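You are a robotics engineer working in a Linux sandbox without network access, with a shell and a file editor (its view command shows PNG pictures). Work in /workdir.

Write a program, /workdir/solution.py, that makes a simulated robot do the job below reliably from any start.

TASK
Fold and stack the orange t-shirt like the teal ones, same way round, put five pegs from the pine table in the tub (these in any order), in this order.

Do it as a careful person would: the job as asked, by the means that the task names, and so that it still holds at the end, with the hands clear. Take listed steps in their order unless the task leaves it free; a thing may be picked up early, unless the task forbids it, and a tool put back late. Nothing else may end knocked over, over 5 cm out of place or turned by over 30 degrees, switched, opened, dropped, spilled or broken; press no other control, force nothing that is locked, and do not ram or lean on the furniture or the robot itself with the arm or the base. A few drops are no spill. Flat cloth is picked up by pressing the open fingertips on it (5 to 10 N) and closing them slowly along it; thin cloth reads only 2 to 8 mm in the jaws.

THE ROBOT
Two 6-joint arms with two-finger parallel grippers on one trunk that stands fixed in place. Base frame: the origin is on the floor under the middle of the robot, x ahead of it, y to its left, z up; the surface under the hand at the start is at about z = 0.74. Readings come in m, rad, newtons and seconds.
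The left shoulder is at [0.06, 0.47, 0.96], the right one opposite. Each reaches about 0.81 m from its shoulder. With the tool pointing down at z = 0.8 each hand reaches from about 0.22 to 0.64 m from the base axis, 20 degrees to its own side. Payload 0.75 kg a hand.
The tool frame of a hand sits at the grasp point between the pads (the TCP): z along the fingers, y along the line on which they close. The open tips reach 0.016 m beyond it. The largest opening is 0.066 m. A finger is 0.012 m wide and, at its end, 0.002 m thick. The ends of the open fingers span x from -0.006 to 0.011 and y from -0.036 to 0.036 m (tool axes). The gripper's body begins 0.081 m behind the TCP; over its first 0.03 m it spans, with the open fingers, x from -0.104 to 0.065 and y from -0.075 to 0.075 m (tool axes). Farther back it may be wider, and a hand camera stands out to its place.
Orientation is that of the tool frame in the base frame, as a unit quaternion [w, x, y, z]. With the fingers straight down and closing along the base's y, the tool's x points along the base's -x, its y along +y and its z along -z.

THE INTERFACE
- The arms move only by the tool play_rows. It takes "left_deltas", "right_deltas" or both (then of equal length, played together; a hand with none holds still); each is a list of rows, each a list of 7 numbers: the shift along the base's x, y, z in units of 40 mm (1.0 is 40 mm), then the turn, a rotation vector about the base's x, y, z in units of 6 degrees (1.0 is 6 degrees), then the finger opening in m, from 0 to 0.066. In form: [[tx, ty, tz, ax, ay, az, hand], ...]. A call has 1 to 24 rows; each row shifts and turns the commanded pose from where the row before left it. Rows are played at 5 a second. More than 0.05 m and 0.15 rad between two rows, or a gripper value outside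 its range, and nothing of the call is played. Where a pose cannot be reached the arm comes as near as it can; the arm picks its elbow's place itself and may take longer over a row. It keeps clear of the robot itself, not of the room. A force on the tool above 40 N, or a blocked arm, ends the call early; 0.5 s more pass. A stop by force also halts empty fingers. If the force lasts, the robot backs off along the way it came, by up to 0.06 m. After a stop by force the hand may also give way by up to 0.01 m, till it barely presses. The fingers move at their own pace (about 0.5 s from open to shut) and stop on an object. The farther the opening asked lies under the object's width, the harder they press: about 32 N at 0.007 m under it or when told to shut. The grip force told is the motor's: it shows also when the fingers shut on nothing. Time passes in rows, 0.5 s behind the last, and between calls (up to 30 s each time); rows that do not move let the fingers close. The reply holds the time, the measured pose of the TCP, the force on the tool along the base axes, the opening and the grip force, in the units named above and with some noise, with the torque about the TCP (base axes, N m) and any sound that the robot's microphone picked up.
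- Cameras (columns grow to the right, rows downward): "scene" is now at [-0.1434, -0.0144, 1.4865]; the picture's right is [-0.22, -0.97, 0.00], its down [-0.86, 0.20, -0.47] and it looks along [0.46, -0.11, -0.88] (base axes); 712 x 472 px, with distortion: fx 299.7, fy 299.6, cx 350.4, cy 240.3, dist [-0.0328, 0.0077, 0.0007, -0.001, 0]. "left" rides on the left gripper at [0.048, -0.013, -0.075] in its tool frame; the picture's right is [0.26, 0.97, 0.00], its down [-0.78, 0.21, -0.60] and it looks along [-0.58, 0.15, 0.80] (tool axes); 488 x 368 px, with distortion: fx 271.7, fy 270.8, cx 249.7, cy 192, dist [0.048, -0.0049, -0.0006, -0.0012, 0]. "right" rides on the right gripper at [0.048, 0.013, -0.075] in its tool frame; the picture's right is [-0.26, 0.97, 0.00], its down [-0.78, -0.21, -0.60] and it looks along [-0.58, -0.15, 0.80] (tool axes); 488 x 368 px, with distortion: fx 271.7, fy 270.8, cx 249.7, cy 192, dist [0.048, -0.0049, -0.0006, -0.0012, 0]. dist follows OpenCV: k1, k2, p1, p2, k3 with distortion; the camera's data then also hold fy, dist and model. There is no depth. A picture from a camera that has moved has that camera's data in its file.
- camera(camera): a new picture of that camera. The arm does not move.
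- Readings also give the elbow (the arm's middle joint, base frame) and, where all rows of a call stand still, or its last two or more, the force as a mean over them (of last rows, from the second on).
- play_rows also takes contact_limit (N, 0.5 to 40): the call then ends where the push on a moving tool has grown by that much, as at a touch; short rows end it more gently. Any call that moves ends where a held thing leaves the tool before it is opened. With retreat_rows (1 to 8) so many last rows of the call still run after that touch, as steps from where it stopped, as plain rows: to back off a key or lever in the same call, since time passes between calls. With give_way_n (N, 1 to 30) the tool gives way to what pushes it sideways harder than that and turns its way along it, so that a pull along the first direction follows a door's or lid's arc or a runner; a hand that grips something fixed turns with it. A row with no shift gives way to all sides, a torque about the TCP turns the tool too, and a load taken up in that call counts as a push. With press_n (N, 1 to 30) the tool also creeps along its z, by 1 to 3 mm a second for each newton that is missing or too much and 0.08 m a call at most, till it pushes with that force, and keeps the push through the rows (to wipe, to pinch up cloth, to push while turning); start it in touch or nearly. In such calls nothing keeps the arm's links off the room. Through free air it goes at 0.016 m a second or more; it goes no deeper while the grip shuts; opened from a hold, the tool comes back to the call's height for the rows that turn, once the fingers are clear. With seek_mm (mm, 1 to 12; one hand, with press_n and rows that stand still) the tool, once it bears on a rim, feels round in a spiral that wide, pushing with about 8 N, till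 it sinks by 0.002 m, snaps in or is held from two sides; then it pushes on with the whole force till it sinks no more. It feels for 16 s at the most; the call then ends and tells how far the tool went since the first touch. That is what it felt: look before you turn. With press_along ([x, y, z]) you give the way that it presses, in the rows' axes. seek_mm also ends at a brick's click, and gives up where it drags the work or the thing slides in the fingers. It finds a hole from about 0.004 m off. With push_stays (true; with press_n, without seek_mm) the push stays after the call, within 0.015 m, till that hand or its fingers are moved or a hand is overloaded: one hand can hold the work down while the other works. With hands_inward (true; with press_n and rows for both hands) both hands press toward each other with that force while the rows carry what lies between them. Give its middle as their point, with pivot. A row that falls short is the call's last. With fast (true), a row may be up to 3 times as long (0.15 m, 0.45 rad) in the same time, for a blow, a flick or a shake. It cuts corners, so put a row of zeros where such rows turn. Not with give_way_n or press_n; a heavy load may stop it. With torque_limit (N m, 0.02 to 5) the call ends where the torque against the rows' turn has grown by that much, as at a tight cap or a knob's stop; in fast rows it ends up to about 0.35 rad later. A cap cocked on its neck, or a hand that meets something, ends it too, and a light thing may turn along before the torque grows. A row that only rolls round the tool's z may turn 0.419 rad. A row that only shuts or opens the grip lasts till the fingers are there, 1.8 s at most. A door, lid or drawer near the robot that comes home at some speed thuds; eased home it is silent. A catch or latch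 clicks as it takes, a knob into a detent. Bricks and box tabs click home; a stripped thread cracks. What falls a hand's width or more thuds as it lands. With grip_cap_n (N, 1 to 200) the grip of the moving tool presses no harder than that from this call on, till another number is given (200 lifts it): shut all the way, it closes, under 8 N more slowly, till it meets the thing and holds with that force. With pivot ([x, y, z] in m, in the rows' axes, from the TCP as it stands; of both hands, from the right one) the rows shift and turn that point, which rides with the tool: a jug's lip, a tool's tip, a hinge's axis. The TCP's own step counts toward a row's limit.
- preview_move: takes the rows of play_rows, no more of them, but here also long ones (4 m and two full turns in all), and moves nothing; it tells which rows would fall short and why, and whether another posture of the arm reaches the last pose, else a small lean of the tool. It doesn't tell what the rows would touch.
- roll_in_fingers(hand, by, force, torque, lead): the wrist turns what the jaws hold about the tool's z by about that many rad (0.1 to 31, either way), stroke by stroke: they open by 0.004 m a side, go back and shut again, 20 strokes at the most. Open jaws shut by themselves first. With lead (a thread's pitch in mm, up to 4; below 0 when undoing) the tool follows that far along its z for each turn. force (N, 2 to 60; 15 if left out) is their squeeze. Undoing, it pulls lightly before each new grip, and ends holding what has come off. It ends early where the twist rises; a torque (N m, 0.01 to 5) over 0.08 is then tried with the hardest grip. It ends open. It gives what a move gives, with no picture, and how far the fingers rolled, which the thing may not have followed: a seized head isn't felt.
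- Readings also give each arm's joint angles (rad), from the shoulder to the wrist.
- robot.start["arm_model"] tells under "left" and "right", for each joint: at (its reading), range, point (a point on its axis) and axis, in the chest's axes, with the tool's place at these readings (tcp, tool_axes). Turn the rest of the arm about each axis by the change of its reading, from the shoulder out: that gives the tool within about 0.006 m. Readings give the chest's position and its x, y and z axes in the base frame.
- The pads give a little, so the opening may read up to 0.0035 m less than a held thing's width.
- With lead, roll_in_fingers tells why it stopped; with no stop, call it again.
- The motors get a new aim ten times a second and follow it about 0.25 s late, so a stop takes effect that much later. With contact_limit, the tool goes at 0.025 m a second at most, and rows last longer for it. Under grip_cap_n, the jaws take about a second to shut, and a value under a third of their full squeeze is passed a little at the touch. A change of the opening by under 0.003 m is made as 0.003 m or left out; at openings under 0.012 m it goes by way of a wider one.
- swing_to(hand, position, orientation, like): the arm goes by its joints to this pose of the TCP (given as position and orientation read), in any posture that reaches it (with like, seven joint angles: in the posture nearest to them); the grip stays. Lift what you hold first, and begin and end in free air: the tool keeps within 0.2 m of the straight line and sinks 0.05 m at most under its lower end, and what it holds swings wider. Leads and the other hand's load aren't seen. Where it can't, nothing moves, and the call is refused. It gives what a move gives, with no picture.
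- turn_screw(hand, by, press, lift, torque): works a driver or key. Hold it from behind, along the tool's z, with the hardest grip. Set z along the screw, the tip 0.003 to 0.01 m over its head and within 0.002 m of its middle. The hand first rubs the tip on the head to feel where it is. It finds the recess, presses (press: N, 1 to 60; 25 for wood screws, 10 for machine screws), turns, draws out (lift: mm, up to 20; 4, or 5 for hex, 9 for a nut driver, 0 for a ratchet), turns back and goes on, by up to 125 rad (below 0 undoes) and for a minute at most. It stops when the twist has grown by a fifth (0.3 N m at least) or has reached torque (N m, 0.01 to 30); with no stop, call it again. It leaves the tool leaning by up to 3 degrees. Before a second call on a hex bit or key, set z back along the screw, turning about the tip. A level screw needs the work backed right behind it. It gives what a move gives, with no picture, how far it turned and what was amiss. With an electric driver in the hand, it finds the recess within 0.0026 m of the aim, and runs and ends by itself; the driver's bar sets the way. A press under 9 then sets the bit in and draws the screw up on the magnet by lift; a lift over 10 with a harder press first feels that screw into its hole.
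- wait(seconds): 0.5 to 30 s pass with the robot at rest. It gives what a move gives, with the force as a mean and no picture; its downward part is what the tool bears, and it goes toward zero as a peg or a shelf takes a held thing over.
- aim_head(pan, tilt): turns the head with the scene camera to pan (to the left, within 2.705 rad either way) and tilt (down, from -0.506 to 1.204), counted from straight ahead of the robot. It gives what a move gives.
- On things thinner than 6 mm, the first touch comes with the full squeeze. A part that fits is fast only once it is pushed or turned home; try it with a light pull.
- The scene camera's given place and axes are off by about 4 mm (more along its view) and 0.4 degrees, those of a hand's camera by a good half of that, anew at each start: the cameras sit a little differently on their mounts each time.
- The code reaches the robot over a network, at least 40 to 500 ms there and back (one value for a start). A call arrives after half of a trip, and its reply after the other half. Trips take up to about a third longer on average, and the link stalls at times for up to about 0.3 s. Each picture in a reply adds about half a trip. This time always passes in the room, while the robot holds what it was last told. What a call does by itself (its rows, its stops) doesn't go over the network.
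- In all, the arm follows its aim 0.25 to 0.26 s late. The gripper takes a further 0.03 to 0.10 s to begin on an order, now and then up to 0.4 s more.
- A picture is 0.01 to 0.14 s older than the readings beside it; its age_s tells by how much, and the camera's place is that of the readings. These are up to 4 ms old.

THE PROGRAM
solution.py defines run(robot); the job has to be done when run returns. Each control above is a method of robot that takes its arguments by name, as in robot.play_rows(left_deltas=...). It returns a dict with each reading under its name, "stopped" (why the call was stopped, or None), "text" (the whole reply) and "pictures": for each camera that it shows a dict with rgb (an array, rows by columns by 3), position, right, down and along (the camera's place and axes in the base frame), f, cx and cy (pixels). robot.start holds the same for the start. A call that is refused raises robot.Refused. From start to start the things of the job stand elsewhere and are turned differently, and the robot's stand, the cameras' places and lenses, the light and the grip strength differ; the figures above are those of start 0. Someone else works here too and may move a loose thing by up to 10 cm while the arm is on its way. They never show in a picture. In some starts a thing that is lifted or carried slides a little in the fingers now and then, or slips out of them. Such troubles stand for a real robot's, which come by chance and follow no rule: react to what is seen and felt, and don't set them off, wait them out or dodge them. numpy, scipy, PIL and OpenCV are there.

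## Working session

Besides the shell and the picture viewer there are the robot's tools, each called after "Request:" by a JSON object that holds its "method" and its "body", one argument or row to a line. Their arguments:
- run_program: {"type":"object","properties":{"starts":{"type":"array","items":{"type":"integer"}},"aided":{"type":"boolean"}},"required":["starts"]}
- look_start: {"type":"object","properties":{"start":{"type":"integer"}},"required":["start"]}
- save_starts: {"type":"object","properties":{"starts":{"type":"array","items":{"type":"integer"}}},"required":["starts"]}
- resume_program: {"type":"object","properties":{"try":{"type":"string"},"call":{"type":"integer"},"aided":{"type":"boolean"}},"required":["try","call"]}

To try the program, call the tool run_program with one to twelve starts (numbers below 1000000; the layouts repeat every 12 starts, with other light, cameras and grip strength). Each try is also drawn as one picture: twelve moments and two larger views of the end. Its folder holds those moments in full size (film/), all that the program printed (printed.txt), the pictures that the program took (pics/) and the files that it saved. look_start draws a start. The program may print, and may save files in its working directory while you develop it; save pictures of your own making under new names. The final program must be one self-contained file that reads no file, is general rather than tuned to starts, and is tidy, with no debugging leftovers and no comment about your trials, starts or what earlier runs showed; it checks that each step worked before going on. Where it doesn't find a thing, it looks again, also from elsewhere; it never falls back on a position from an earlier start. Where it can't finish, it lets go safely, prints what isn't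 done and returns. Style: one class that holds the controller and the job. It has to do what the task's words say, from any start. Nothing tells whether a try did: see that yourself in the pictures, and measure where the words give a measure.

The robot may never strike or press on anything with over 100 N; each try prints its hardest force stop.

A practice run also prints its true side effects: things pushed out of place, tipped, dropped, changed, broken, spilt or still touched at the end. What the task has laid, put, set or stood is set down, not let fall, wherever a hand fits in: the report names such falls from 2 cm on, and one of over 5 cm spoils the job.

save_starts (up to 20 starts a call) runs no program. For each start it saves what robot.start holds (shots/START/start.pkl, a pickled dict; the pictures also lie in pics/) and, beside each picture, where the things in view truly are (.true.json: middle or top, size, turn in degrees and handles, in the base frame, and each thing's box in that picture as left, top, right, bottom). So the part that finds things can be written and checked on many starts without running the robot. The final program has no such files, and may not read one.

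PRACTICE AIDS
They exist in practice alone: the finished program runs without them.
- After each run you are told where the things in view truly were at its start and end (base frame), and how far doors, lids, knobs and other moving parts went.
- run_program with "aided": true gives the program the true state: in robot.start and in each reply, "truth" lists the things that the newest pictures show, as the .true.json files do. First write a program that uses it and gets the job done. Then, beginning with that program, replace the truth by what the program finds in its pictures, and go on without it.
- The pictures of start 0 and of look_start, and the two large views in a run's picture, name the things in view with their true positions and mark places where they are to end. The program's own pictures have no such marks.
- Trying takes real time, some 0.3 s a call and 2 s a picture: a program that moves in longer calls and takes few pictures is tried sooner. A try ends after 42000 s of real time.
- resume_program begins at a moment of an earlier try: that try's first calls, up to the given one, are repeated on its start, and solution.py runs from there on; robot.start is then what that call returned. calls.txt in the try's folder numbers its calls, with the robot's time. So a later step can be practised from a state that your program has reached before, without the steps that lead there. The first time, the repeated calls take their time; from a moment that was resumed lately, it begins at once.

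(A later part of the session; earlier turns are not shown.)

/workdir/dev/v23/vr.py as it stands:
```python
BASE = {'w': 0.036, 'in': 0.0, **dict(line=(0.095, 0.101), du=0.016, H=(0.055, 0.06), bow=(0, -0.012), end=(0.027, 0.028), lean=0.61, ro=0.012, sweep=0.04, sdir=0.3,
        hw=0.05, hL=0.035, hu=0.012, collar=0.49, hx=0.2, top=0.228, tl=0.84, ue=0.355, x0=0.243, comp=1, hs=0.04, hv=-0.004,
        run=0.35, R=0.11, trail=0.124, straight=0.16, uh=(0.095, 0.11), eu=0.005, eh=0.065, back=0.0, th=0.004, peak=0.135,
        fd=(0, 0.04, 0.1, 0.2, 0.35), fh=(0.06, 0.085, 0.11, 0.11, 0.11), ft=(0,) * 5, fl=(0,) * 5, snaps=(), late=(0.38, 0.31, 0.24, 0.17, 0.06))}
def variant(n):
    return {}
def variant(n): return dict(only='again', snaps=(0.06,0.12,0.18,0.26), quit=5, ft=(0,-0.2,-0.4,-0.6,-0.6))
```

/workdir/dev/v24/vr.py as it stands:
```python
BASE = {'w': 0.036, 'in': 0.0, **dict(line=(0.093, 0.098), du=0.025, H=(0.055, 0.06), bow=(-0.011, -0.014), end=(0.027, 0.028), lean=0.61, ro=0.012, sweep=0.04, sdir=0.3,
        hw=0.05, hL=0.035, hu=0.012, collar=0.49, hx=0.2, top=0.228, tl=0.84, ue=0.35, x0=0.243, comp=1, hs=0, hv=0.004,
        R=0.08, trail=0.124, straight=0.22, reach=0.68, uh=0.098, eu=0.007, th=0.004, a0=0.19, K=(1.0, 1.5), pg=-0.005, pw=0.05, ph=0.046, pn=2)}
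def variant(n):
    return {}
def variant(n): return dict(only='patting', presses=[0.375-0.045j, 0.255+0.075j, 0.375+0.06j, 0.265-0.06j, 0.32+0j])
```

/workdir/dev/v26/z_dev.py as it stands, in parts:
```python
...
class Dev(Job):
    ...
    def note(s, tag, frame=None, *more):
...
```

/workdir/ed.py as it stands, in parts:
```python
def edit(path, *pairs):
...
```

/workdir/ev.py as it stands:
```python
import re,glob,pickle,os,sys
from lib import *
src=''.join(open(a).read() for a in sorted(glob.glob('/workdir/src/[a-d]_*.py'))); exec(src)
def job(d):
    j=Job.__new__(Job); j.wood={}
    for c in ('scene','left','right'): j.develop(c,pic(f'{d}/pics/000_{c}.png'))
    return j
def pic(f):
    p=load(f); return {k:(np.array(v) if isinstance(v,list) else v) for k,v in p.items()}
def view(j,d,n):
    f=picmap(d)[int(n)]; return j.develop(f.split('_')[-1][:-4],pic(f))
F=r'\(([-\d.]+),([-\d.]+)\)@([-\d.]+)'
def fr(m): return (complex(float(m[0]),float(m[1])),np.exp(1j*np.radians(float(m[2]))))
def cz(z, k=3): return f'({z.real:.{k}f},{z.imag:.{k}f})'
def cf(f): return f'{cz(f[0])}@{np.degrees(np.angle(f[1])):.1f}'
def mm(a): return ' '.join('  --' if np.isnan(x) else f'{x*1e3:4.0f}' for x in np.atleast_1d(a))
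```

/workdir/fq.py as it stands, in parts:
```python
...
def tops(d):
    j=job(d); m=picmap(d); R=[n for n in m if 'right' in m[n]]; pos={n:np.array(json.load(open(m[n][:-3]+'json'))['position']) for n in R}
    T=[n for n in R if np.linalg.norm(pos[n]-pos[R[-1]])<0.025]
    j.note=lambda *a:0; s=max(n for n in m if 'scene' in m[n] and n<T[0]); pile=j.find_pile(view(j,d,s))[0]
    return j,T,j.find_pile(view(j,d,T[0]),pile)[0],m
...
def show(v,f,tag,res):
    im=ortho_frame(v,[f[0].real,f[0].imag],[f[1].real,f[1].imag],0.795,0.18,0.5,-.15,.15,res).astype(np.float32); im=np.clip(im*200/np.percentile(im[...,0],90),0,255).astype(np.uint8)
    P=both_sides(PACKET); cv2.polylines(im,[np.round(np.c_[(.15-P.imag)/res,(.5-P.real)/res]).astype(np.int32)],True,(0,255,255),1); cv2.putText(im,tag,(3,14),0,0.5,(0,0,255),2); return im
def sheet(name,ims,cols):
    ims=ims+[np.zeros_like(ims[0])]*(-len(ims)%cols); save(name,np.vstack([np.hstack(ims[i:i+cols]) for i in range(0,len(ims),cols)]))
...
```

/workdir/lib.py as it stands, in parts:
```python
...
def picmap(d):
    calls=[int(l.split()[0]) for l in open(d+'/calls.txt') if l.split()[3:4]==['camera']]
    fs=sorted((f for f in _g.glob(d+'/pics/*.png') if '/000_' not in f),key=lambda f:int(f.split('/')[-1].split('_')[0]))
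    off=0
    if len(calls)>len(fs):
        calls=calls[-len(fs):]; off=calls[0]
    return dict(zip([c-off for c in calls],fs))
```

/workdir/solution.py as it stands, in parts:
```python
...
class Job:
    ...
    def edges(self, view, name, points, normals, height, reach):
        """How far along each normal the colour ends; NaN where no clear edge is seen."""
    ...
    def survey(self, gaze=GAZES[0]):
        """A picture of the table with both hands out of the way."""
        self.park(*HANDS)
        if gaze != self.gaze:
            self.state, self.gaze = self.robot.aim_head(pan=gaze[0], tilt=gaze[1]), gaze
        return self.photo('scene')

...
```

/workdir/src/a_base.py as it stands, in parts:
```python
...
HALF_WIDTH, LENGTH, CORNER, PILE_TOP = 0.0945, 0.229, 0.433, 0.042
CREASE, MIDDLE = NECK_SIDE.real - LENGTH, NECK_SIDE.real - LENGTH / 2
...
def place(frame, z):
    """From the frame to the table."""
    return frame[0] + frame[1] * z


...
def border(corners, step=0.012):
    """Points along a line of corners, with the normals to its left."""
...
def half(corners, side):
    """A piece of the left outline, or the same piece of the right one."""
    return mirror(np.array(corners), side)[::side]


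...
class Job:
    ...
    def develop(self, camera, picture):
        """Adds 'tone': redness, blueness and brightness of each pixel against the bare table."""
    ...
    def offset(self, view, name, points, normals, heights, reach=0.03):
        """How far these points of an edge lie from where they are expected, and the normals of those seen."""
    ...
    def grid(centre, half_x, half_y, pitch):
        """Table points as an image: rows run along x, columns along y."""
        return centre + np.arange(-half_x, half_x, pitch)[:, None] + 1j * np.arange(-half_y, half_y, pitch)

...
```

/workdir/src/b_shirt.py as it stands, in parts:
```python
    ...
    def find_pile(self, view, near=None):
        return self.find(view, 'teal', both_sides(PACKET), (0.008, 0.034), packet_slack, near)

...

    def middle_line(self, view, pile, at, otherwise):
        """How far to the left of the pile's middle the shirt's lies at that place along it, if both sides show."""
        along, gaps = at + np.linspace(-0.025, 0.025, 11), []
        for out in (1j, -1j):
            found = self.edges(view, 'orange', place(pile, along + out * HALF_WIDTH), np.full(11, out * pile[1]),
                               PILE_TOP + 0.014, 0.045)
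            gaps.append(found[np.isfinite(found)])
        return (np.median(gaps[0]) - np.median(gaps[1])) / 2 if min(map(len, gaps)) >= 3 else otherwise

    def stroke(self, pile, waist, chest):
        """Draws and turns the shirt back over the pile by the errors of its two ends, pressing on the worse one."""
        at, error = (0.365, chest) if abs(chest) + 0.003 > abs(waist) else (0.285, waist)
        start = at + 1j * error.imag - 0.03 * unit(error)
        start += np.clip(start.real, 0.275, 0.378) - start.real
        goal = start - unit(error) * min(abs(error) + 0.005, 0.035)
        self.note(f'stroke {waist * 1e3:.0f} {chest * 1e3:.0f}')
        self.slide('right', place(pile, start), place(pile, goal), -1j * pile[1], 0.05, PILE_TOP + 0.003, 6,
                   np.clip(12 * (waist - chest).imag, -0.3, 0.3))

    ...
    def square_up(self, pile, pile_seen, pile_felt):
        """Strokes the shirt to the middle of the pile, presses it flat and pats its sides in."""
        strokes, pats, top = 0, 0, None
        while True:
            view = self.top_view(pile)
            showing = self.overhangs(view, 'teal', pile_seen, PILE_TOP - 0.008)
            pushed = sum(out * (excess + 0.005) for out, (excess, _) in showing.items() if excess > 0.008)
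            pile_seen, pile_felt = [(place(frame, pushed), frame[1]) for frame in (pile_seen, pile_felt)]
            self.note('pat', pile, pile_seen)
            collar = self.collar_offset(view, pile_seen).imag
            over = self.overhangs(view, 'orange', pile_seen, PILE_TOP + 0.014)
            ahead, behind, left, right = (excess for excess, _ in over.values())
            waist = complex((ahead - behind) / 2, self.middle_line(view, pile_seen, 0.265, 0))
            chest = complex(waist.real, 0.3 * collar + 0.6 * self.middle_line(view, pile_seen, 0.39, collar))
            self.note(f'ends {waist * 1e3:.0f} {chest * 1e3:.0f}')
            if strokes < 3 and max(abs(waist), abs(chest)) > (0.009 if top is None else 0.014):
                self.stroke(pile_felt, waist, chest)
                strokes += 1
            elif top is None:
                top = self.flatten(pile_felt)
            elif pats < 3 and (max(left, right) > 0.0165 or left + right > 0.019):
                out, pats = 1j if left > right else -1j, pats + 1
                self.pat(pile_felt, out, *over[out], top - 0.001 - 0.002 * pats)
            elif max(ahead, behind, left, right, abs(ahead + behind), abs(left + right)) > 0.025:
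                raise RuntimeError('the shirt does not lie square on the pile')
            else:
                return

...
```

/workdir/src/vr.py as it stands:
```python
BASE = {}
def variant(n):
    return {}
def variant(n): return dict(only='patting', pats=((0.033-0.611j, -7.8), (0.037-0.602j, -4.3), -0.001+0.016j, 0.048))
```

```bash
cd /workdir && ls src; cat src/z_dev.py; echo -----; cat src/v30.py; echo ----; cat rs.sh; cat dry.py | head -40; ls dev/v31
```

```text
a_base.py
b_shirt.py
c_pegs.py
v12.py
v13.py
v14.py
v15.py
v16.py
v17.py
v18.py
v19.py
v20.py
v21.py
v22.py
v23.py
v24.py
v25.py
v27.py
v28.py
v29.py
v30.py
vr.py
vt.py
z_dev.py


import time
LOG = open('log.txt', 'w')
def say(*a): print(*a, file=LOG, flush=True)
def cz(z, k=3): return f'({z.real:.{k}f},{z.imag:.{k}f})'
def cf(f): return f'{cz(f[0])}@{np.degrees(np.angle(f[1])):.1f}'
class Budget(BaseException): pass
class Spy:
    inject = None
    def __init__(s, robot): s.robot, s.start, s.Refused, s.n, s.truth, s.t0 = robot, robot.start, robot.Refused, 0, {}, time.time()
    def __getattr__(s, name):
        def call(*a, **k):
            if name != 'preview_move': s.n += 1
            if s.n > 560 or time.time() - s.t0 > 5400: raise Budget()
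            if name == 'play_rows' and s.inject:
                hands, frac = s.inject; s.inject = None
                keys = [q for q in k if q.endswith('_deltas')]; n = len(k[keys[0]]); i = min(n - 1, int(frac * n))
                for q in keys:
                    k[q] = k[q][:min(i, 18) + 1]
                    k[q] += [[0] * 6 + [o * (q[0] in hands)] for o in (0.03, 0.03, 0.03, 0, 0)]
                say('   SLIP', s.n, hands, i, n)
                return dict(s.robot.play_rows(**k), stopped='forced slip')
            r = getattr(s.robot, name)(*a, **k)
            for t in r.get('truth') or []:
                s.truth[t['name'] + ('2' if t['name'].startswith('folded') and t['centre'][2] > 0.76 else '')] = t
            return r
        return call
class Dev(Job):
    V = {}; count = 0
    def square_up(s, pile, *a):
        try: super().square_up(pile, *a)
        finally: s.survey(); s.note('stacked'); s.note('end', pile)
    def patting(s):
        pile, seen, offset, top = s.V['pats']
        pile, seen = [(f[0], np.exp(1j * np.radians(f[1]))) for f in (pile, seen)]
        s.adrift = set(HANDS); s.survey(); s.flatten = lambda p: top
        Job.square_up(s, pile, seen, (pile[0] + offset, pile[1]))
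    def park(s, *hands):
        a = s.adrift & set(hands); super().park(*hands)
        for h in a: say('   SWING', h, np.round(s.lag(h) * 1e3), s.state[h + '_joint angles'], s.state['stopped'])
    def move(s, paths, step=0.04, **o):
        import sys
        f = sys._getframe(1)
        while f.f_code.co_name in ('go', 'carry', '<lambda>', '<genexpr>'): f = f.f_back
        c = s.__dict__.setdefault('calls', {}); who = f.f_code.co_name; c[who] = c.get(who, -1) + 1
        for fn, nth, hands, frac in s.V.get('slips', ()):
            if (fn, nth) == (who, c[who]): s.robot.inject = (hands, frac)
        ok = super().move(paths, step, **o)
        for h in paths:
            r = s.state; z = s.measured(h)[1].apply([0, 0, 1])
            say(f"{f.f_code.co_name:9.9s} #{s.robot.n} t={r['time_s']:.0f}/{time.time()-s.robot.t0:.0f} {h[0]} tip={np.round(s.measured(h)[0]-[0,0,TABLE],3).tolist()} lag={np.round(s.lag(h)*1e3).astype(int).tolist()} L={np.degrees(np.arccos(min(1, -z[2]))):.0f} F={np.round(r[h+'_contact_force']).astype(int).tolist()} o={r[h+'_opening']*1e3:.1f} g={r[h+'_gripper_force']:.0f} {r['stopped'] or ''}".replace(', ', ','))
        for l in s.state['text'].split('\n') if paths else ():
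            if 'short' in l or 'sound' in l or 'heard' in l: say('   !!', l[:200])
        return ok
    def offset(s, view, name, points, normals, *a, **k):
        e, seen = super().offset(view, name, points, normals, *a, **k); N = np.c_[seen.real, seen.imag]
        say('   PEEK', f'#{s.robot.n}', view['camera'], name, len(points), np.round(np.linalg.eigvalsh(N.T @ N)).astype(int).tolist(), cz(e * 1e3, 1)); return e, seen
    def find(s, view, name, *a, **k):
        r = super().find(view, name, *a, **k)
        say('   FIND', f'#{s.robot.n}', view['camera'], name, *((cf(r[0]), 'mid', cz(place(r[0], MIDDLE)), np.round(r[1] * 1e3).tolist()) if r else ['None']), s.q); return r
    def note(s, tag, frame=None, *more):
        if tag.startswith('find'): s.q = tag[5:]; return
        if tag == 'carry':
            say('   SNAP carry', s.robot.n); frame = s.pile; s.count += 1
            if s.count == s.V.get('quit'): raise Budget()
        if frame is None: say('   NOTE', f'#{s.robot.n}', tag); return
        if tag == 'goal': say('   GOAL', cf(more[0])); return
        if tag == 'pat': say('   SNAP pat', s.robot.n, cf(more[0]))
        if tag == 'top': say('   SNAP', tag, s.robot.n, cf(frame), 'drift', cz(more[0] * 1e3, 0))
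        t = s.robot.truth.get('orange t-shirt')
        uv = lambda p: cz(local(frame, complex(*p[:2])))[:-1] + f',{p[2]-TABLE:.3f})'
        if t: say('   SHIRT', tag, 'own', *map(uv, t['own_corners']), 'neck', uv(t['neck']), f"top {t['top_z']-TABLE:.3f} mid", uv(t['centre']))
        if tag in ('end', 'packet') and t: say('   CORNERS', tag, *map(uv, t['corners']))
        if tag in ('carry', 'pat'):
            for k, t in s.robot.truth.items():
                if k.startswith('folded') and k.endswith('2'): say('   TEAL', uv(t['centre']), 'hand', uv(s.measured('right')[0]))
        if tag == 'end':
            for k, t in s.robot.truth.items():
                if k.startswith('folded'): say('   PILE', uv(t['centre']), round(t['yaw'] + 90 - np.degrees(np.angle(frame[1])), 1))
        if tag in ('strip', 'packet'):
            s.watch('right', place(frame, MIDDLE if tag == 'packet' else 0.21), 0.01, 0.46 if tag == 'strip' else 0.36, frame[1])
            say('   SNAP', tag, s.robot.n, cf(frame))
        if tag == 'strip': s.park('right')
        if tag == 'packet': s.pile = more[0]
def run(robot):
    n = START.get(tuple(robot.start['right_position']))
    job = Dev(Spy(robot)); job.V = variant(n); say(n, job.V); job.V = {**BASE, **job.V}
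    try: getattr(job, job.V.get('only', 'run'))()
    except Budget: say('BUDGET')
    except RuntimeError as e: print(e)
-----
BASE = dict(only='shirt')
def variant(n):
    return {}
----
#!/bin/bash
# rs.sh base "dict args": builds solution.py for a resumed try
(cat src/$1; echo "def variant(n): return dict($2)") > src/vr.py; python3 mk.py vr.py
# dry run against a fake robot: catches code errors and row-limit / reach problems
import sys,pickle,numpy as np,os
from scipy.spatial.transform import Rotation as Rot
src=open('solution.py').read(); os.chdir('/tmp')
class Fake:
    class Refused(Exception): pass
    def __init__(s,n): s.start=pickle.load(open(f'/workdir/shots/{n}/start.pkl','rb')); s.r=dict(s.start); s.rows=0
    def play_rows(s,**k):
        s.r=dict(s.r); s.trace=hash((s.__dict__.get('trace',0),tuple(np.round(np.concatenate([np.ravel(v) for v in k.values()]),6))))
        for h in ('left','right'):
            rows=k.get(h+'_deltas')
            if rows is None: continue
            assert 1<=len(rows)<=24; s.rows+=len(rows)
            p=np.array(s.r[h+'_position']); q=s.r[h+'_orientation']; R=Rot.from_quat([*q[1:],q[0]])
            for r in rows:
                d=np.array(r[:3])*0.04; a=np.array(r[3:6])*np.radians(6); assert np.linalg.norm(d)<=0.05 and np.linalg.norm(a)<=0.15 and 0<=r[6]<=0.066,r
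                p=p+d; R=Rot.from_rotvec(a)*R
                w=p-R.apply([0,0,0.1997])-[0.06,0.47*(1 if h=='left' else -1),0.96]; n=np.linalg.norm(w)
                if n>0.6 or np.arccos(w[2]/n)-np.arccos((0.3059**2+n*n-0.2999**2)/(2*0.3059*n))>1.415: print('   reach',h,p.round(3),n.round(3),sys._getframe(4).f_code.co_name,sys._getframe(5).f_code.co_name)
            q=R.as_quat(); s.r.update({h+'_position':p.tolist(),h+'_orientation':[q[3],*q[:3]],h+'_opening':max(r[6],s.thick),h+'_contact_force':[0,0,14]})
        return s.r
    thick=0.012
    def preview_move(s,**k): return dict(text='every row is in reach')
    def camera(s,camera): return s.start
    def __getattr__(s,n): return lambda **k: s.r
for n in map(int,sys.argv[1].split(',')):
    g={}; exec(src,g); f=Fake(n)
    g['Job'].peek=lambda *a,**k: 0.002+0j
    J=g['Job']; sg=J.stray_grip; cnt=[0]
    def stray(self,*a):
        cnt[0]+=1; return sg(self,*a) if cnt[0]==1 else None
    J.stray_grip=stray; J.find_packet=lambda self,view,near,base=0: (near,np.zeros(2))
    fp=J.find_pile; J.find_pile=lambda self,view,near=None: (near,np.zeros(2)) if near else fp(self,view) or ((0.1-0.55j,1),np.zeros(2))
    fs=J.find_shirt; J.find_shirt=lambda self,view,folded: fs(self,view,set())
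    J.collar_offset=lambda *a: 0.03j; J.overhangs=lambda *a: {o:(0.02*(a[2]=='orange'),0.3375+0.1*o) for o in (1,-1,1j,-1j)}; J.find_tub=lambda self,view: (0.74+0.27j,np.exp(0.1j))
    g['run'](f); print(n,'rows',f.rows,f.trace)
a_base.py
b_shirt.py
c_pegs.py
solution.py
```

```bash
cd /workdir && grep -h "SHIRT end" runs/060_*/log.txt runs/059_*/log.txt 2>/dev/null | grep -o "top [0-9.]*" | tr '\n' ' '; cat > frames.py <<'E'
# frames.py dir : the arguments for a resumed squaring
from fq import *
d=sys.argv[1]; j,T,seen,m=tops(d)
s=max(n for n in m if 'scene' in m[n] and n<T[0]); pile,sizes=j.find_pile(view(j,d,s))
R=[n for n in m if 'right' in m[n] and n>T[0]][:2]; corner=CREASE-sizes[1]+1j*(HALF_WIDTH+sizes[0]); o=[]
for side,n in zip((-1,1),R):
    outline=place(pile,half([corner-0.05j,corner,corner+0.06],side))
    o.append(j.offset(view(j,d,n),'teal',*border(outline,0.005),(0.008,0.034))[0])
f=lambda p:f'({p[0]:.4f},{np.degrees(np.angle(p[1])):.2f})'
print(f"only='patting',pats=({f(pile)},{f(seen)},{np.mean(o):.4f},None)")
E
for s in 13 16 15 10; do python3 frames.py runs/061_start7000$s; done
cat > spur.py <<'E'
# spur.py prefixes : side overhang and median edge in every top view after the flattening
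from fq import *
for p in sys.argv[1:]:
  for d in sorted(glob.glob(f'runs/{p}_*')):
    try: j,T,f,m=tops(d)
    except Exception as e: continue
    v=view(j,d,T[-1]); points=j.grid(0j,0.2,0.18,0.002)
    mask=(j.mask(v,'orange',place(f,points+MIDDLE),PILE_TOP+0.014)>0).astype(np.uint8)
    count,labels=cv2.connectedComponents(cv2.morphologyEx(mask,cv2.MORPH_OPEN,np.ones((3,3))))
    cloth=max((points[labels==k] for k in range(1,count)),key=len,default=np.zeros(1)); r=[]
    for out in (1j,-1j):
        b=cloth/out-HALF_WIDTH; e=[b.real[np.abs(b.imag-t)<0.003].max(initial=-1) for t in np.arange(-0.09,0.091,0.006)]
        r+=[b.real.max(),np.median(e),b.real.max()-np.median(e)]
    print(d[5:],len(T)-1,'L',mm(r[:3]),' R',mm(r[3:]))
E
python3 spur.py 061
```

```text
top 0.085 top 0.086 top 0.072 top 0.082 top 0.077 top 0.076 top 0.083 top 0.072 top 0.077 top 0.084 top 0.075 top 0.075 only='patting',pats=((0.0230-0.4880j,-5.00),(0.0366-0.4838j,-7.43),0.0009-0.0067j,None)
only='patting',pats=((0.0440-0.7291j,17.23),(0.0432-0.7336j,17.56),-0.0064-0.0023j,None)
only='patting',pats=((0.0271-0.6022j,-8.32),(0.0388-0.6013j,-4.36),0.0038+0.0084j,None)
only='patting',pats=((0.0293-0.5179j,1.72),(0.0146-0.5393j,0.73),-0.0006+0.0054j,None)
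061_start700008 3 L  -14  -18    4  R    5   -5   10
061_start700009 2 L   -0   -4    4  R   11    1   10
061_start700010 3 L   -4  -12    8  R   -1   -3    2
061_start700011 3 L  -10  -14    4  R   -5  -11    6
061_start700012 2 L   -2   -4    2  R   -9  -17    8
061_start700013 3 L  -12  -14    2  R    9   -5   14
061_start700014 4 L  -10  -12    2  R   11   -3   14
061_start700015 3 L   -6  -10    4  R   13    1   12
061_start700016 2 L    8   -6   14  R    3   -3    6
061_start700017 2 L    2   -4    6  R  -11  -13    2
061_start700018 4 L    4   -8   12  R   -3   -5    2
061_start700019 3 L   -0   -6    6  R   -7  -11    4
```

```bash
cd /workdir && python3 - <<'E'
from ed import edit
edit('src/z_dev.py',"s.survey(); s.flatten = lambda p: top\n","s.survey(); s.note('end', pile)\n        if top: s.flatten = lambda p: top\n")
edit('src/b_shirt.py',
("    def middle_line(self","    def stroke(self"),
'''    def side_gaps(self, view, pile, along):
        """How far outside the pile's sides the shirt's mostly lie over that stretch: left and right, NaN if unseen."""
        gaps = []
        for out in (1j, -1j):
            found = self.edges(view, 'orange', place(pile, along + out * HALF_WIDTH),
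                               np.full(len(along), out * pile[1]), PILE_TOP + 0.014, 0.045)
            gaps.append(np.nanmedian(found) if np.isfinite(found).sum() >= 3 else np.nan)
        return gaps

    def middle_line(self, view, pile, at, otherwise):
        """How far to the left of the pile's middle the shirt's lies at that place along it, if both sides show."""
        left, right = self.side_gaps(view, pile, at + np.linspace(-0.025, 0.025, 11))
        return np.nan_to_num((left - right) / 2, nan=otherwise)

''',
"            if strokes < 3 and",
"""            sides = np.nan_to_num(self.side_gaps(view, pile_seen, np.linspace(0.24, 0.42, 31)))
            spurs = [left, right] - np.clip(sides, -0.007, 0.004)
            self.note(f'spurs {spurs * 1e3} sides {sides * 1e3}')
            if strokes < 3 and""",
"(max(left, right) > 0.0165 or left + right > 0.019):\n                out, pats = 1j if left > right else -1j, pats + 1",
"(max(spurs) > 0.0125 or left + right > 0.019):\n                out, pats = (1j, -1j)[np.argmax(spurs)], pats + 1")
E
bash rs.sh v30.py "$(python3 frames.py runs/061_start700016)"; grep -n "def variant" solution.py
```

```text
1310:def variant(n):
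1312:def variant(n): return dict(only='patting',pats=((0.0440-0.7291j,17.23),(0.0432-0.7336j,17.56),-0.0064-0.0023j,None))
```

Request:
{"method": "resume_program", "body": {
  "try": "061_start700016",
  "call": 105,
  "aided": true
}}

```text
start 700016: the program ran to its end; ended at 185 s after 20 calls; force stops 0; side effects: none; picture: runs/062_start700016/film.png
truly, at the start (base frame, m): orange t-shirt middle [0.441, -0.265, 0.742], its own corners (two of the hem, then the upper outer ends) [[0.228, -0.454, 0.742], [0.193, -0.123, 0.742], [0.529, -0.001, 0.743], [0.582, -0.504, 0.743]], the middle of its top edge [0.643, -0.243, 0.742], 100% lying open; peg middle [0.479, 0.058, 0.748], turned 35.0 degrees; peg middle [0.379, 0.184, 0.748], turned -112.0 degrees; peg middle [0.361, 0.087, 0.748], turned -169.0 degrees; peg middle [0.577, 0.062, 0.748], turned 154.0 degrees; peg middle [0.347, 0.01, 0.748], turned 170.0 degrees
truly, at the end (base frame, m): orange t-shirt middle [0.352, -0.631, 0.793], its own corners (two of the hem, then the upper outer ends) [[0.409, -0.523, 0.788], [0.444, -0.672, 0.786], [0.393, -0.579, 0.787], [0.404, -0.661, 0.791]], the middle of its top edge [0.459, -0.6, 0.783], 28% lying open; peg middle [0.479, 0.058, 0.748], turned 35.0 degrees; peg tub top [0.687, 0.298, 0.744], turned 105.0 degrees; peg middle [0.379, 0.184, 0.748], turned -112.0 degrees; peg middle [0.361, 0.087, 0.748], turned -169.0 degrees; peg middle [0.577, 0.062, 0.748], turned 154.0 degrees; peg middle [0.347, 0.01, 0.748], turned 170.0 degrees; folded teal t-shirt middle [0.36, -0.629, 0.771], turned -72.0 degrees; folded teal t-shirt middle [0.358, -0.623, 0.75], turned -74.0 degrees
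```

```bash
cd /workdir && cut -c1-190 runs/062_start700016/log.txt | grep -v "^park\|^watch"
```

```text
None {'only': 'patting', 'pats': (((0.044-0.7291j), 17.23), ((0.0432-0.7336j), 17.56), (-0.0064-0.0023j), None)}
   SWING right [1. 0. 2.] [-0.051, -0.522, 0.0, 2.147, -0.002, 1.529, -0.051] None
   SWING left [ 1.  0. -0.] [-0.045, -0.529, 0.0, 2.143, -0.003, 1.529, -0.051] None
   SHIRT end own (0.410,0.089,0.048) (0.399,-0.063,0.047) (0.379,0.037,0.048) (0.366,-0.046,0.055) neck (0.435,-0.002,0.043) top 0.083 mid (0.323,0.002,0.056)
   CORNERS end (0.227,-0.077,0.069) (0.423,-0.090,0.058) (0.435,0.087,0.055) (0.237,0.086,0.076)
   PILE (0.331,0.002,0.031) 0.8
   PILE (0.331,0.008,0.010) -1.2
   NOTE #7 over teal -114 -114 -94 -94
   SNAP pat 7 (0.043,-0.734)@17.6
   SHIRT pat own (0.410,0.089,0.048) (0.399,-0.063,0.047) (0.379,0.037,0.048) (0.366,-0.046,0.055) neck (0.435,-0.002,0.043) top 0.083 mid (0.323,0.002,0.056)
   TEAL (0.331,0.002,0.031) hand (0.340,-0.001,0.313)
   NOTE #7 collar 0.005-0.004j 0.0168
   NOTE #7 over orange 2 1 8 1
   NOTE #7 ends 0+3j 0-0j
   NOTE #7 spurs [12.386458    6.18851029] sides [-4.886458   -4.68851029]
flatten   #8 t=167/8 r tip=[0.406,-0.671,0.063] lag=[6,-2,12] L=1 F=[4,-1,5] o=45.1 g=0 
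press     #9 t=168/17 r tip=[0.406,-0.672,0.049] lag=[8,-2,8] L=1 F=[-2,1,13] o=45.1 g=0 
flatten   #10 t=170/29 r tip=[0.304,-0.709,0.065] lag=[7,-5,10] L=1 F=[3,-2,5] o=45.1 g=0 
press     #11 t=171/38 r tip=[0.306,-0.711,0.049] lag=[7,-5,7] L=1 F=[-2,3,16] o=44.8 g=0 
flatten   #12 t=173/49 r tip=[0.286,-0.648,0.07] lag=[6,-5,5] L=1 F=[1,-3,5] o=45.1 g=0 
press     #13 t=174/57 r tip=[0.288,-0.649,0.048] lag=[5,-5,4] L=1 F=[-1,-1,17] o=44.8 g=0 
flatten   #14 t=176/70 r tip=[0.267,-0.588,0.072] lag=[6,-3,3] L=1 F=[1,-2,6] o=45.1 g=0 
press     #15 t=177/80 r tip=[0.27,-0.589,0.049] lag=[5,-4,2] L=1 F=[-1,0,22] o=44.4 g=0 
flatten   #16 t=179/92 r tip=[0.373,-0.566,0.069] lag=[7,-2,6] L=2 F=[2,-2,6] o=45.1 g=0 
press     #17 t=180/100 r tip=[0.375,-0.566,0.049] lag=[7,-2,4] L=1 F=[0,-1,19] o=44.8 g=0 
   NOTE #20 over teal -114 -114 -94 -94
   SNAP pat 20 (0.043,-0.734)@17.6
   SHIRT pat own (0.410,0.089,0.048) (0.399,-0.064,0.046) (0.378,0.040,0.047) (0.364,-0.042,0.051) neck (0.435,0.000,0.043) top 0.073 mid (0.323,0.002,0.053)
   TEAL (0.331,0.002,0.031) hand (0.339,-0.002,0.313)
   NOTE #20 collar 0.003-0.004j 0.0197
   NOTE #20 over orange 2 1 8 1
   NOTE #20 ends 0+3j 0-0j
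   NOTE #20 spurs [11.78528109  5.95778037] sides [-4.28528109 -4.45778037]
```

```bash
cd /workdir && sed -i "s/max(spurs) > 0.0125/max(spurs) > self.V.get('spur', 0.0125)/" src/b_shirt.py && bash rs.sh v30.py "$(python3 frames.py runs/061_start700016),spur=0.0105"
```

```text
(no output)
```

Request:
{"method": "resume_program", "body": {
  "try": "061_start700016",
  "call": 105,
  "aided": true
}}

```text
start 700016: the program ran to its end; ended at 209 s after 32 calls; force stops 0; side effects: none; picture: runs/063_start700016/film.png
truly, at the start (base frame, m): orange t-shirt middle [0.441, -0.265, 0.742], its own corners (two of the hem, then the upper outer ends) [[0.228, -0.454, 0.742], [0.193, -0.123, 0.742], [0.529, -0.001, 0.743], [0.582, -0.504, 0.743]], the middle of its top edge [0.643, -0.243, 0.742], 100% lying open; peg middle [0.479, 0.058, 0.748], turned 35.0 degrees; peg middle [0.379, 0.184, 0.748], turned -112.0 degrees; peg middle [0.361, 0.087, 0.748], turned -169.0 degrees; peg middle [0.577, 0.062, 0.748], turned 154.0 degrees; peg middle [0.347, 0.01, 0.748], turned 170.0 degrees
truly, at the end (base frame, m): orange t-shirt middle [0.352, -0.632, 0.793], its own corners (two of the hem, then the upper outer ends) [[0.416, -0.53, 0.789], [0.443, -0.674, 0.786], [0.395, -0.581, 0.787], [0.404, -0.663, 0.791]], the middle of its top edge [0.46, -0.603, 0.783], 27% lying open; peg middle [0.479, 0.058, 0.748], turned 35.0 degrees; peg tub top [0.687, 0.298, 0.744], turned 105.0 degrees; peg middle [0.379, 0.184, 0.748], turned -112.0 degrees; peg middle [0.361, 0.087, 0.748], turned -169.0 degrees; peg middle [0.577, 0.062, 0.748], turned 154.0 degrees; peg middle [0.347, 0.01, 0.748], turned 170.0 degrees; folded teal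 t-shirt middle [0.36, -0.63, 0.771], turned -73.0 degrees; folded teal t-shirt middle [0.358, -0.623, 0.75], turned -74.0 degrees
```

```bash
cd /workdir && bash rs.sh v30.py "$(python3 frames.py runs/061_start700015),spur=0.0105"
```

```text
(no output)
```

Request:
{"method": "resume_program", "body": {
  "try": "061_start700015",
  "call": 108,
  "aided": true
}}

```text
start 700015: the program ran to its end; ended at 282 s after 26 calls; force stops 0; side effects: none; picture: runs/064_start700015/film.png
truly, at the start (base frame, m): orange t-shirt middle [0.456, -0.265, 0.742], its own corners (two of the hem, then the upper outer ends) [[0.253, -0.466, 0.742], [0.201, -0.137, 0.742], [0.53, 0.002, 0.743], [0.609, -0.496, 0.743]], the middle of its top edge [0.656, -0.233, 0.742], 100% lying open; peg middle [0.279, -0.047, 0.748], turned 59.0 degrees; peg tub top [0.727, 0.302, 0.744], turned -100.0 degrees; peg middle [0.403, 0.048, 0.748], turned -93.0 degrees; peg middle [0.268, 0.188, 0.748], turned -10.0 degrees; peg middle [0.536, 0.032, 0.748], turned -4.0 degrees; peg middle [0.574, 0.121, 0.748], turned 94.0 degrees
truly, at the end (base frame, m): orange t-shirt middle [0.362, -0.647, 0.794], its own corners (two of the hem, then the upper outer ends) [[0.454, -0.611, 0.787], [0.423, -0.731, 0.788], [0.413, -0.585, 0.798], [0.405, -0.704, 0.791]], the middle of its top edge [0.476, -0.656, 0.783], 28% lying open; peg middle [0.279, -0.047, 0.748], turned 59.0 degrees; peg tub top [0.727, 0.302, 0.744], turned -100.0 degrees; peg middle [0.403, 0.048, 0.748], turned -93.0 degrees; peg middle [0.268, 0.188, 0.748], turned -10.0 degrees; peg middle [0.536, 0.032, 0.748], turned -4.0 degrees; peg middle [0.574, 0.121, 0.748], turned 94.0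 degrees; folded teal t-shirt middle [0.367, -0.647, 0.771], turned -95.0 degrees; folded teal t-shirt middle [0.366, -0.65, 0.75], turned -99.0 degrees
truly, parts that move: top dark chest of drawers dark drawer slides from 0 (shut) to 313 (open) mm: 0 at the start, 0 to 0 on the way, 0 at the end
```

```bash
cd /workdir && bash rs.sh v30.py "$(python3 frames.py runs/061_start700013),spur=0.0105"
```

```text
(no output)
```

Request:
{"method": "resume_program", "body": {
  "try": "061_start700013",
  "call": 103,
  "aided": true
}}

```text
start 700013: the program ran to its end; ended at 250 s after 38 calls; force stops 0; side effects: none; picture: runs/065_start700013/film.png
truly, at the start (base frame, m): orange t-shirt middle [0.43, -0.168, 0.742], its own corners (two of the hem, then the upper outer ends) [[0.209, -0.348, 0.742], [0.189, -0.016, 0.742], [0.529, 0.091, 0.743], [0.56, -0.412, 0.743]], the middle of its top edge [0.632, -0.155, 0.742], 100% lying open; peg middle [0.568, 0.142, 0.748], turned 24.0 degrees; peg tub top [0.572, 0.384, 0.744], turned 38.0 degrees; peg middle [0.341, 0.242, 0.748], turned -97.0 degrees; peg middle [0.289, 0.104, 0.748], turned -61.0 degrees; peg middle [0.696, 0.165, 0.748], turned 57.0 degrees; peg middle [0.255, 0.244, 0.748], turned 159.0 degrees; tub middle [0.572, 0.384, 0.762], turned 38.0 degrees
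truly, at the end (base frame, m): orange t-shirt middle [0.356, -0.526, 0.795], its own corners (two of the hem, then the upper outer ends) [[0.424, -0.519, 0.787], [0.419, -0.601, 0.788], [0.414, -0.48, 0.796], [0.395, -0.59, 0.801]], the middle of its top edge [0.471, -0.539, 0.783], 27% lying open; peg middle [0.568, 0.142, 0.748], turned 24.0 degrees; peg tub top [0.572, 0.384, 0.744], turned 38.0 degrees; peg middle [0.341, 0.242, 0.748], turned -97.0 degrees; peg middle [0.289, 0.104, 0.748], turned -61.0 degrees; peg middle [0.696, 0.165, 0.748], turned 57.0 degrees; peg middle [0.255, 0.244, 0.748], turned 159.0 degrees; folded teal t-shirt middle [0.368, -0.521, 0.771], turned -92.0 degrees; folded teal t-shirt middle [0.367, -0.522, 0.75], turned -96.0 degrees; tub middle [0.572, 0.384, 0.762], turned 38.0 degrees
truly, parts that move: top dark chest of drawers dark drawer slides from 0 (shut) to 313 (open) mm: 0 at the start, 0 to 0 on the way, 0 at the end
```

```bash
cd /workdir && bash rs.sh v30.py "$(python3 frames.py runs/061_start700014),spur=0.0105"
```

```text
(no output)
```

Request:
{"method": "resume_program", "body": {
  "try": "061_start700014",
  "call": 106,
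  "aided": true
}}

```text
start 700014: the program ran to its end; ended at 287 s after 38 calls; force stops 0; side effects: none; picture: runs/066_start700014/film.png
truly, at the start (base frame, m): orange t-shirt middle [0.47, -0.166, 0.742], its own corners (two of the hem, then the upper outer ends) [[0.266, -0.365, 0.742], [0.216, -0.036, 0.742], [0.545, 0.1, 0.742], [0.621, -0.399, 0.743]], the middle of its top edge [0.67, -0.136, 0.742], 100% lying open; peg middle [0.349, 0.16, 0.748], turned 10.0 degrees; peg tub top [0.754, 0.379, 0.744], turned -99.0 degrees; peg middle [0.421, 0.223, 0.748], turned 171.0 degrees; peg middle [0.351, 0.246, 0.748], turned -96.0 degrees; peg middle [0.622, 0.283, 0.748], turned 161.0 degrees; peg middle [0.461, 0.147, 0.748], turned -156.0 degrees; tub middle [0.754, 0.379, 0.762], turned -99.0 degrees
truly, at the end (base frame, m): orange t-shirt middle [0.322, -0.503, 0.793], its own corners (two of the hem, then the upper outer ends) [[0.395, -0.451, 0.787], [0.377, -0.584, 0.792], [0.365, -0.467, 0.787], [0.373, -0.549, 0.791]], the middle of its top edge [0.446, -0.507, 0.783], 29% lying open; peg middle [0.349, 0.16, 0.748], turned 10.0 degrees; peg tub top [0.754, 0.379, 0.744], turned -99.0 degrees; peg middle [0.421, 0.223, 0.748], turned 171.0 degrees; peg middle [0.351, 0.246, 0.748], turned -96.0 degrees; peg middle [0.622, 0.283, 0.748], turned 161.0 degrees; peg middle [0.461, 0.147, 0.748], turned -156.0 degrees; folded teal t-shirt middle [0.333, -0.501, 0.771], turned -89.0 degrees; folded teal t-shirt middle [0.331, -0.498, 0.75], turned -91.0 degrees
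```

```bash
cd /workdir && cat > tv.py <<'E'
# tv.py dirs : top views of resumed squarings -> /tmp/s.png
from fq import *
S=[]
for d in sys.argv[1:]:
    j=job(d); L=open(d+'/log.txt').read(); m=picmap(d); fs=sorted((f for f in glob.glob(d+'/pics/*_right.png') if '/000_' not in f),key=lambda f:int(f.split('/')[-1].split('_')[0]))
    for f,q in zip(fs,re.findall(r'SNAP pat \d+ '+F,L)): S.append(show(j.develop('right',pic(f)),fr(q),d[5:8]+' '+d[-2:],0.0018))
sheet('/tmp/s.png',S,9)
E
for d in runs/06[3-6]_*; do echo == $d; grep -E "SHIRT pat|over orange|spurs|^pat|stroke|TEAL" $d/log.txt | cut -c1-170 | awk '!/^pat/ || NR%1==0' | grep -v "^pat.*0.1[34][0-9]*\]" ; done; python3 tv.py runs/06[3-6]_*
```

```text
== runs/063_start700016
   SHIRT pat own (0.410,0.089,0.048) (0.399,-0.063,0.047) (0.379,0.037,0.048) (0.366,-0.046,0.055) neck (0.435,-0.002,0.043) top 0.083 mid (0.323,0.002,0.056)
   TEAL (0.331,0.002,0.031) hand (0.341,-0.001,0.313)
   NOTE #7 over orange 2 1 8 3
   NOTE #7 spurs [12.16547661  8.22084304] sides [-4.66547661 -4.72084304]
   SHIRT pat own (0.410,0.089,0.048) (0.399,-0.064,0.046) (0.378,0.040,0.047) (0.364,-0.043,0.051) neck (0.435,0.000,0.043) top 0.073 mid (0.323,0.002,0.053)
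   TEAL (0.331,0.002,0.031) hand (0.340,-0.003,0.314)
   NOTE #20 over orange -0 1 8 1
   NOTE #20 spurs [11.93700089  5.90833727] sides [-4.43700089 -4.40833727]
pat       #21 t=189/122 r tip=[0.387,-0.495,0.03] lag=[9,-2,8] L=2 F=[3,0,6] o=40.0 g=0 
pat       #22 t=191/131 r tip=[0.412,-0.531,0.048] lag=[2,0,6] L=1 F=[-13,3,3] o=40.0 g=0 
   SHIRT pat own (0.412,0.082,0.048) (0.399,-0.064,0.046) (0.379,0.040,0.047) (0.364,-0.043,0.051) neck (0.435,-0.001,0.043) top 0.077 mid (0.323,0.002,0.053)
   TEAL (0.331,0.002,0.031) hand (0.340,0.002,0.312)
   NOTE #26 over orange 2 1 6 1
   NOTE #26 spurs [10.72154174  6.11875699] sides [-5.22154174 -4.61875699]
pat       #27 t=201/148 r tip=[0.394,-0.494,0.03] lag=[8,-3,6] L=2 F=[3,0,6] o=40.0 g=0 
pat       #28 t=202/157 r tip=[0.417,-0.531,0.046] lag=[2,0,4] L=1 F=[-11,3,2] o=40.0 g=0 
   SHIRT pat own (0.414,0.080,0.049) (0.397,-0.066,0.046) (0.379,0.037,0.047) (0.363,-0.044,0.051) neck (0.435,-0.003,0.043) top 0.077 mid (0.323,0.002,0.053)
   TEAL (0.331,0.001,0.031) hand (0.341,0.001,0.313)
   NOTE #32 over orange 2 3 2 3
   NOTE #32 spurs [7.83914813 7.00755545] sides [-6.33914813 -3.50755545]
== runs/064_start700015
   SHIRT pat own (0.424,0.050,0.047) (0.408,-0.076,0.049) (0.379,0.071,0.061) (0.389,-0.048,0.052) neck (0.451,0.009,0.043) top 0.077 mid (0.338,0.002,0.055)
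   TEAL (0.343,0.004,0.031) hand (0.330,0.002,0.310)
   NOTE #7 over orange -0 -1 -8 15
   NOTE #7 spurs [-1.5        14.30926535] sides [-10.73371992   1.19073465]
   SHIRT pat own (0.425,0.050,0.048) (0.408,-0.076,0.049) (0.381,0.071,0.058) (0.388,-0.048,0.051) neck (0.452,0.009,0.043) top 0.071 mid (0.339,0.002,0.054)
   TEAL (0.344,0.004,0.031) hand (0.330,0.003,0.313)
   NOTE #20 over orange 2 1 -8 13
   NOTE #20 spurs [-1.5       11.7615133] sides [-9.6878735  1.7384867]
pat       #21 t=270/193 r tip=[0.385,-0.786,0.028] lag=[7,-4,9] L=2 F=[3,-2,4] o=39.9 g=0 
pat       #22 t=272/203 r tip=[0.396,-0.748,0.041] lag=[8,-7,13] L=2 F=[12,-12,-7] o=39.9 g=0 
   SHIRT pat own (0.424,0.053,0.047) (0.410,-0.070,0.048) (0.379,0.073,0.058) (0.389,-0.046,0.051) neck (0.452,0.012,0.043) top 0.072 mid (0.338,0.004,0.054)
   TEAL (0.343,0.005,0.031) hand (0.331,0.004,0.311)
   NOTE #26 over orange -0 1 -6 9
   NOTE #26 spurs [0.5        8.80523819] sides [-9.01813929  0.69476181]
== runs/065_start700013
   SHIRT pat own (0.402,0.001,0.047) (0.404,-0.080,0.048) (0.389,0.042,0.059) (0.376,-0.069,0.067) neck (0.449,-0.018,0.043) top 0.105 mid (0.336,-0.010,0.058)
   TEAL (0.348,-0.004,0.031) hand (0.338,-0.003,0.314)
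   NOTE #7 over orange 2 -1 -10 9
   NOTE #7 spurs [-3.5       14.1092818] sides [-11.5507276  -4.6092818]
   SHIRT pat own (0.402,0.002,0.047) (0.404,-0.080,0.049) (0.390,0.041,0.056) (0.379,-0.070,0.061) neck (0.450,-0.015,0.043) top 0.087 mid (0.335,-0.010,0.055)
   TEAL (0.348,-0.004,0.031) hand (0.340,-0.002,0.310)
   NOTE #20 over orange 4 -1 -10 9
   NOTE #20 spurs [-3.5        13.64050078] sides [-11.16314947  -4.14050078]
pat       #21 t=214/169 r tip=[0.396,-0.665,0.029] lag=[10,-2,8] L=2 F=[4,-1,6] o=40.0 g=0 
pat       #22 t=216/178 r tip=[0.409,-0.627,0.043] lag=[10,-5,11] L=3 F=[11,-6,-7] o=40.0 g=0 
   SHIRT pat own (0.402,0.002,0.047) (0.405,-0.080,0.048) (0.389,0.041,0.056) (0.379,-0.070,0.061) neck (0.450,-0.014,0.043) top 0.086 mid (0.335,-0.010,0.055)
   TEAL (0.348,-0.004,0.031) hand (0.340,-0.003,0.313)
   NOTE #26 over orange 4 -1 -10 7
   NOTE #26 spurs [-3.5        11.18676807] sides [-11.03187405  -3.68676807]
pat       #27 t=227/195 r tip=[0.402,-0.663,0.026] lag=[9,-2,10] L=2 F=[4,-2,6] o=40.0 g=0 
pat       #28 t=229/205 r tip=[0.414,-0.627,0.043] lag=[9,-5,11] L=3 F=[13,-6,-8] o=40.0 g=0 
   SHIRT pat own (0.402,0.002,0.047) (0.404,-0.079,0.048) (0.389,0.041,0.056) (0.379,-0.070,0.061) neck (0.451,-0.014,0.043) top 0.086 mid (0.335,-0.010,0.055)
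   TEAL (0.348,-0.004,0.031) hand (0.340,-0.001,0.313)
   NOTE #32 over orange 2 -1 -10 7
   NOTE #32 spurs [-3.5       10.9541603] sides [-11.16640698  -3.4541603 ]
pat       #33 t=240/221 r tip=[0.401,-0.663,0.023] lag=[9,-2,11] L=2 F=[4,-1,5] o=40.0 g=0 
pat       #34 t=242/230 r tip=[0.412,-0.627,0.04] lag=[11,-6,13] L=2 F=[7,-5,-8] o=40.0 g=0 
   SHIRT pat own (0.402,0.004,0.047) (0.404,-0.078,0.048) (0.389,0.042,0.056) (0.379,-0.069,0.061) neck (0.451,-0.012,0.043) top 0.086 mid (0.335,-0.009,0.055)
   TEAL (0.347,-0.003,0.031) hand (0.341,-0.003,0.313)
   NOTE #38 over orange 2 1 -10 1
   NOTE #38 spurs [-3.5         5.89405926] sides [-9.83586506 -4.39405926]
== runs/066_start700014
   SHIRT pat own (0.400,0.048,0.053) (0.383,-0.088,0.049) (0.369,0.032,0.046) (0.378,-0.053,0.052) neck (0.450,-0.011,0.043) top 0.082 mid (0.327,-0.006,0.055)
   TEAL (0.338,-0.003,0.031) hand (0.340,-0.002,0.314)
   NOTE #7 over orange 4 5 -12 11
   NOTE #7 spurs [-5.5       12.9479482] sides [-12.47372833  -1.4479482 ]
   SHIRT pat own (0.401,0.046,0.047) (0.383,-0.087,0.049) (0.370,0.031,0.047) (0.377,-0.052,0.051) neck (0.451,-0.011,0.043) top 0.073 mid (0.327,-0.005,0.053)
   TEAL (0.339,-0.003,0.031) hand (0.340,-0.001,0.312)
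   NOTE #20 over orange 4 5 -10 11
   NOTE #20 spurs [-3.5        12.77736725] sides [-10.85793442  -1.27736725]
pat       #21 t=247/179 r tip=[0.349,-0.64,0.028] lag=[8,-2,10] L=1 F=[4,-1,5] o=39.8 g=0 
pat       #22 t=249/190 r tip=[0.356,-0.6,0.047] lag=[8,-5,8] L=2 F=[12,-6,-9] o=39.8 g=0 
   SHIRT pat own (0.401,0.046,0.047) (0.382,-0.086,0.051) (0.370,0.031,0.047) (0.377,-0.052,0.051) neck (0.451,-0.011,0.043) top 0.073 mid (0.328,-0.005,0.053)
   TEAL (0.339,-0.003,0.031) hand (0.341,-0.003,0.315)
   NOTE #26 over orange 6 5 -8 9
   NOTE #26 spurs [-1.5        11.28725349] sides [-10.41247873  -1.78725349]
pat       #27 t=262/211 r tip=[0.349,-0.639,0.027] lag=[7,-1,8] L=2 F=[4,-2,6] o=39.8 g=0 
pat       #28 t=264/221 r tip=[0.356,-0.6,0.043] lag=[7,-4,9] L=2 F=[11,-6,-7] o=39.8 g=0 
   SHIRT pat own (0.400,0.047,0.047) (0.381,-0.085,0.051) (0.370,0.031,0.047) (0.377,-0.051,0.051) neck (0.451,-0.011,0.043) top 0.073 mid (0.327,-0.005,0.053)
   TEAL (0.338,-0.003,0.031) hand (0.341,-0.002,0.314)
   NOTE #32 over orange 4 5 -8 9
   NOTE #32 spurs [-1.5       11.4386649] sides [-10.35453274  -1.9386649 ]
pat       #33 t=276/242 r tip=[0.35,-0.638,0.025] lag=[6,-2,8] L=2 F=[5,-2,5] o=39.8 g=0 
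pat       #34 t=278/255 r tip=[0.355,-0.602,0.043] lag=[8,-4,7] L=2 F=[12,-7,-7] o=39.8 g=0 
   SHIRT pat own (0.400,0.047,0.047) (0.381,-0.086,0.052) (0.370,0.031,0.047) (0.377,-0.051,0.051) neck (0.451,-0.010,0.043) top 0.073 mid (0.327,-0.005,0.053)
   TEAL (0.338,-0.003,0.031) hand (0.342,-0.003,0.313)
   NOTE #38 over orange 6 5 -8 7
   NOTE #38 spurs [-1.5         9.39733496] sides [-10.17325397  -1.89733496]Traceback (most recent call last):
  File "/workdir/tv.py", line 5, in <module>
    j=job(d); L=open(d+'/log.txt').read(); m=picmap(d); fs=sorted((f for f in glob.glob(d+'/pics/*_right.png') if '/000_' not in f),key=lambda f:int(f.split('/')[-1].split('_')[0]))
  File "/workdir/ev.py", line 6, in job
    for c in ('scene','left','right'): j.develop(c,pic(f'{d}/pics/000_{c}.png'))
                                                   ~~~^^^^^^^^^^^^^^^^^^^^^^^^^
  File "/workdir/ev.py", line 9, in pic
    p=load(f); return {k:(np.array(v) if isinstance(v,list) else v) for k,v in p.items()}
  File "/workdir/lib.py", line 17, in load
    p=json.load(open(path.replace('.png','.json')))
                ~~~~^^^^^^^^^^^^^^^^^^^^^^^^^^^^^^
FileNotFoundError: [Errno 2] No such file or directory: 'runs/063_start700016/pics/000_scene.json'
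```

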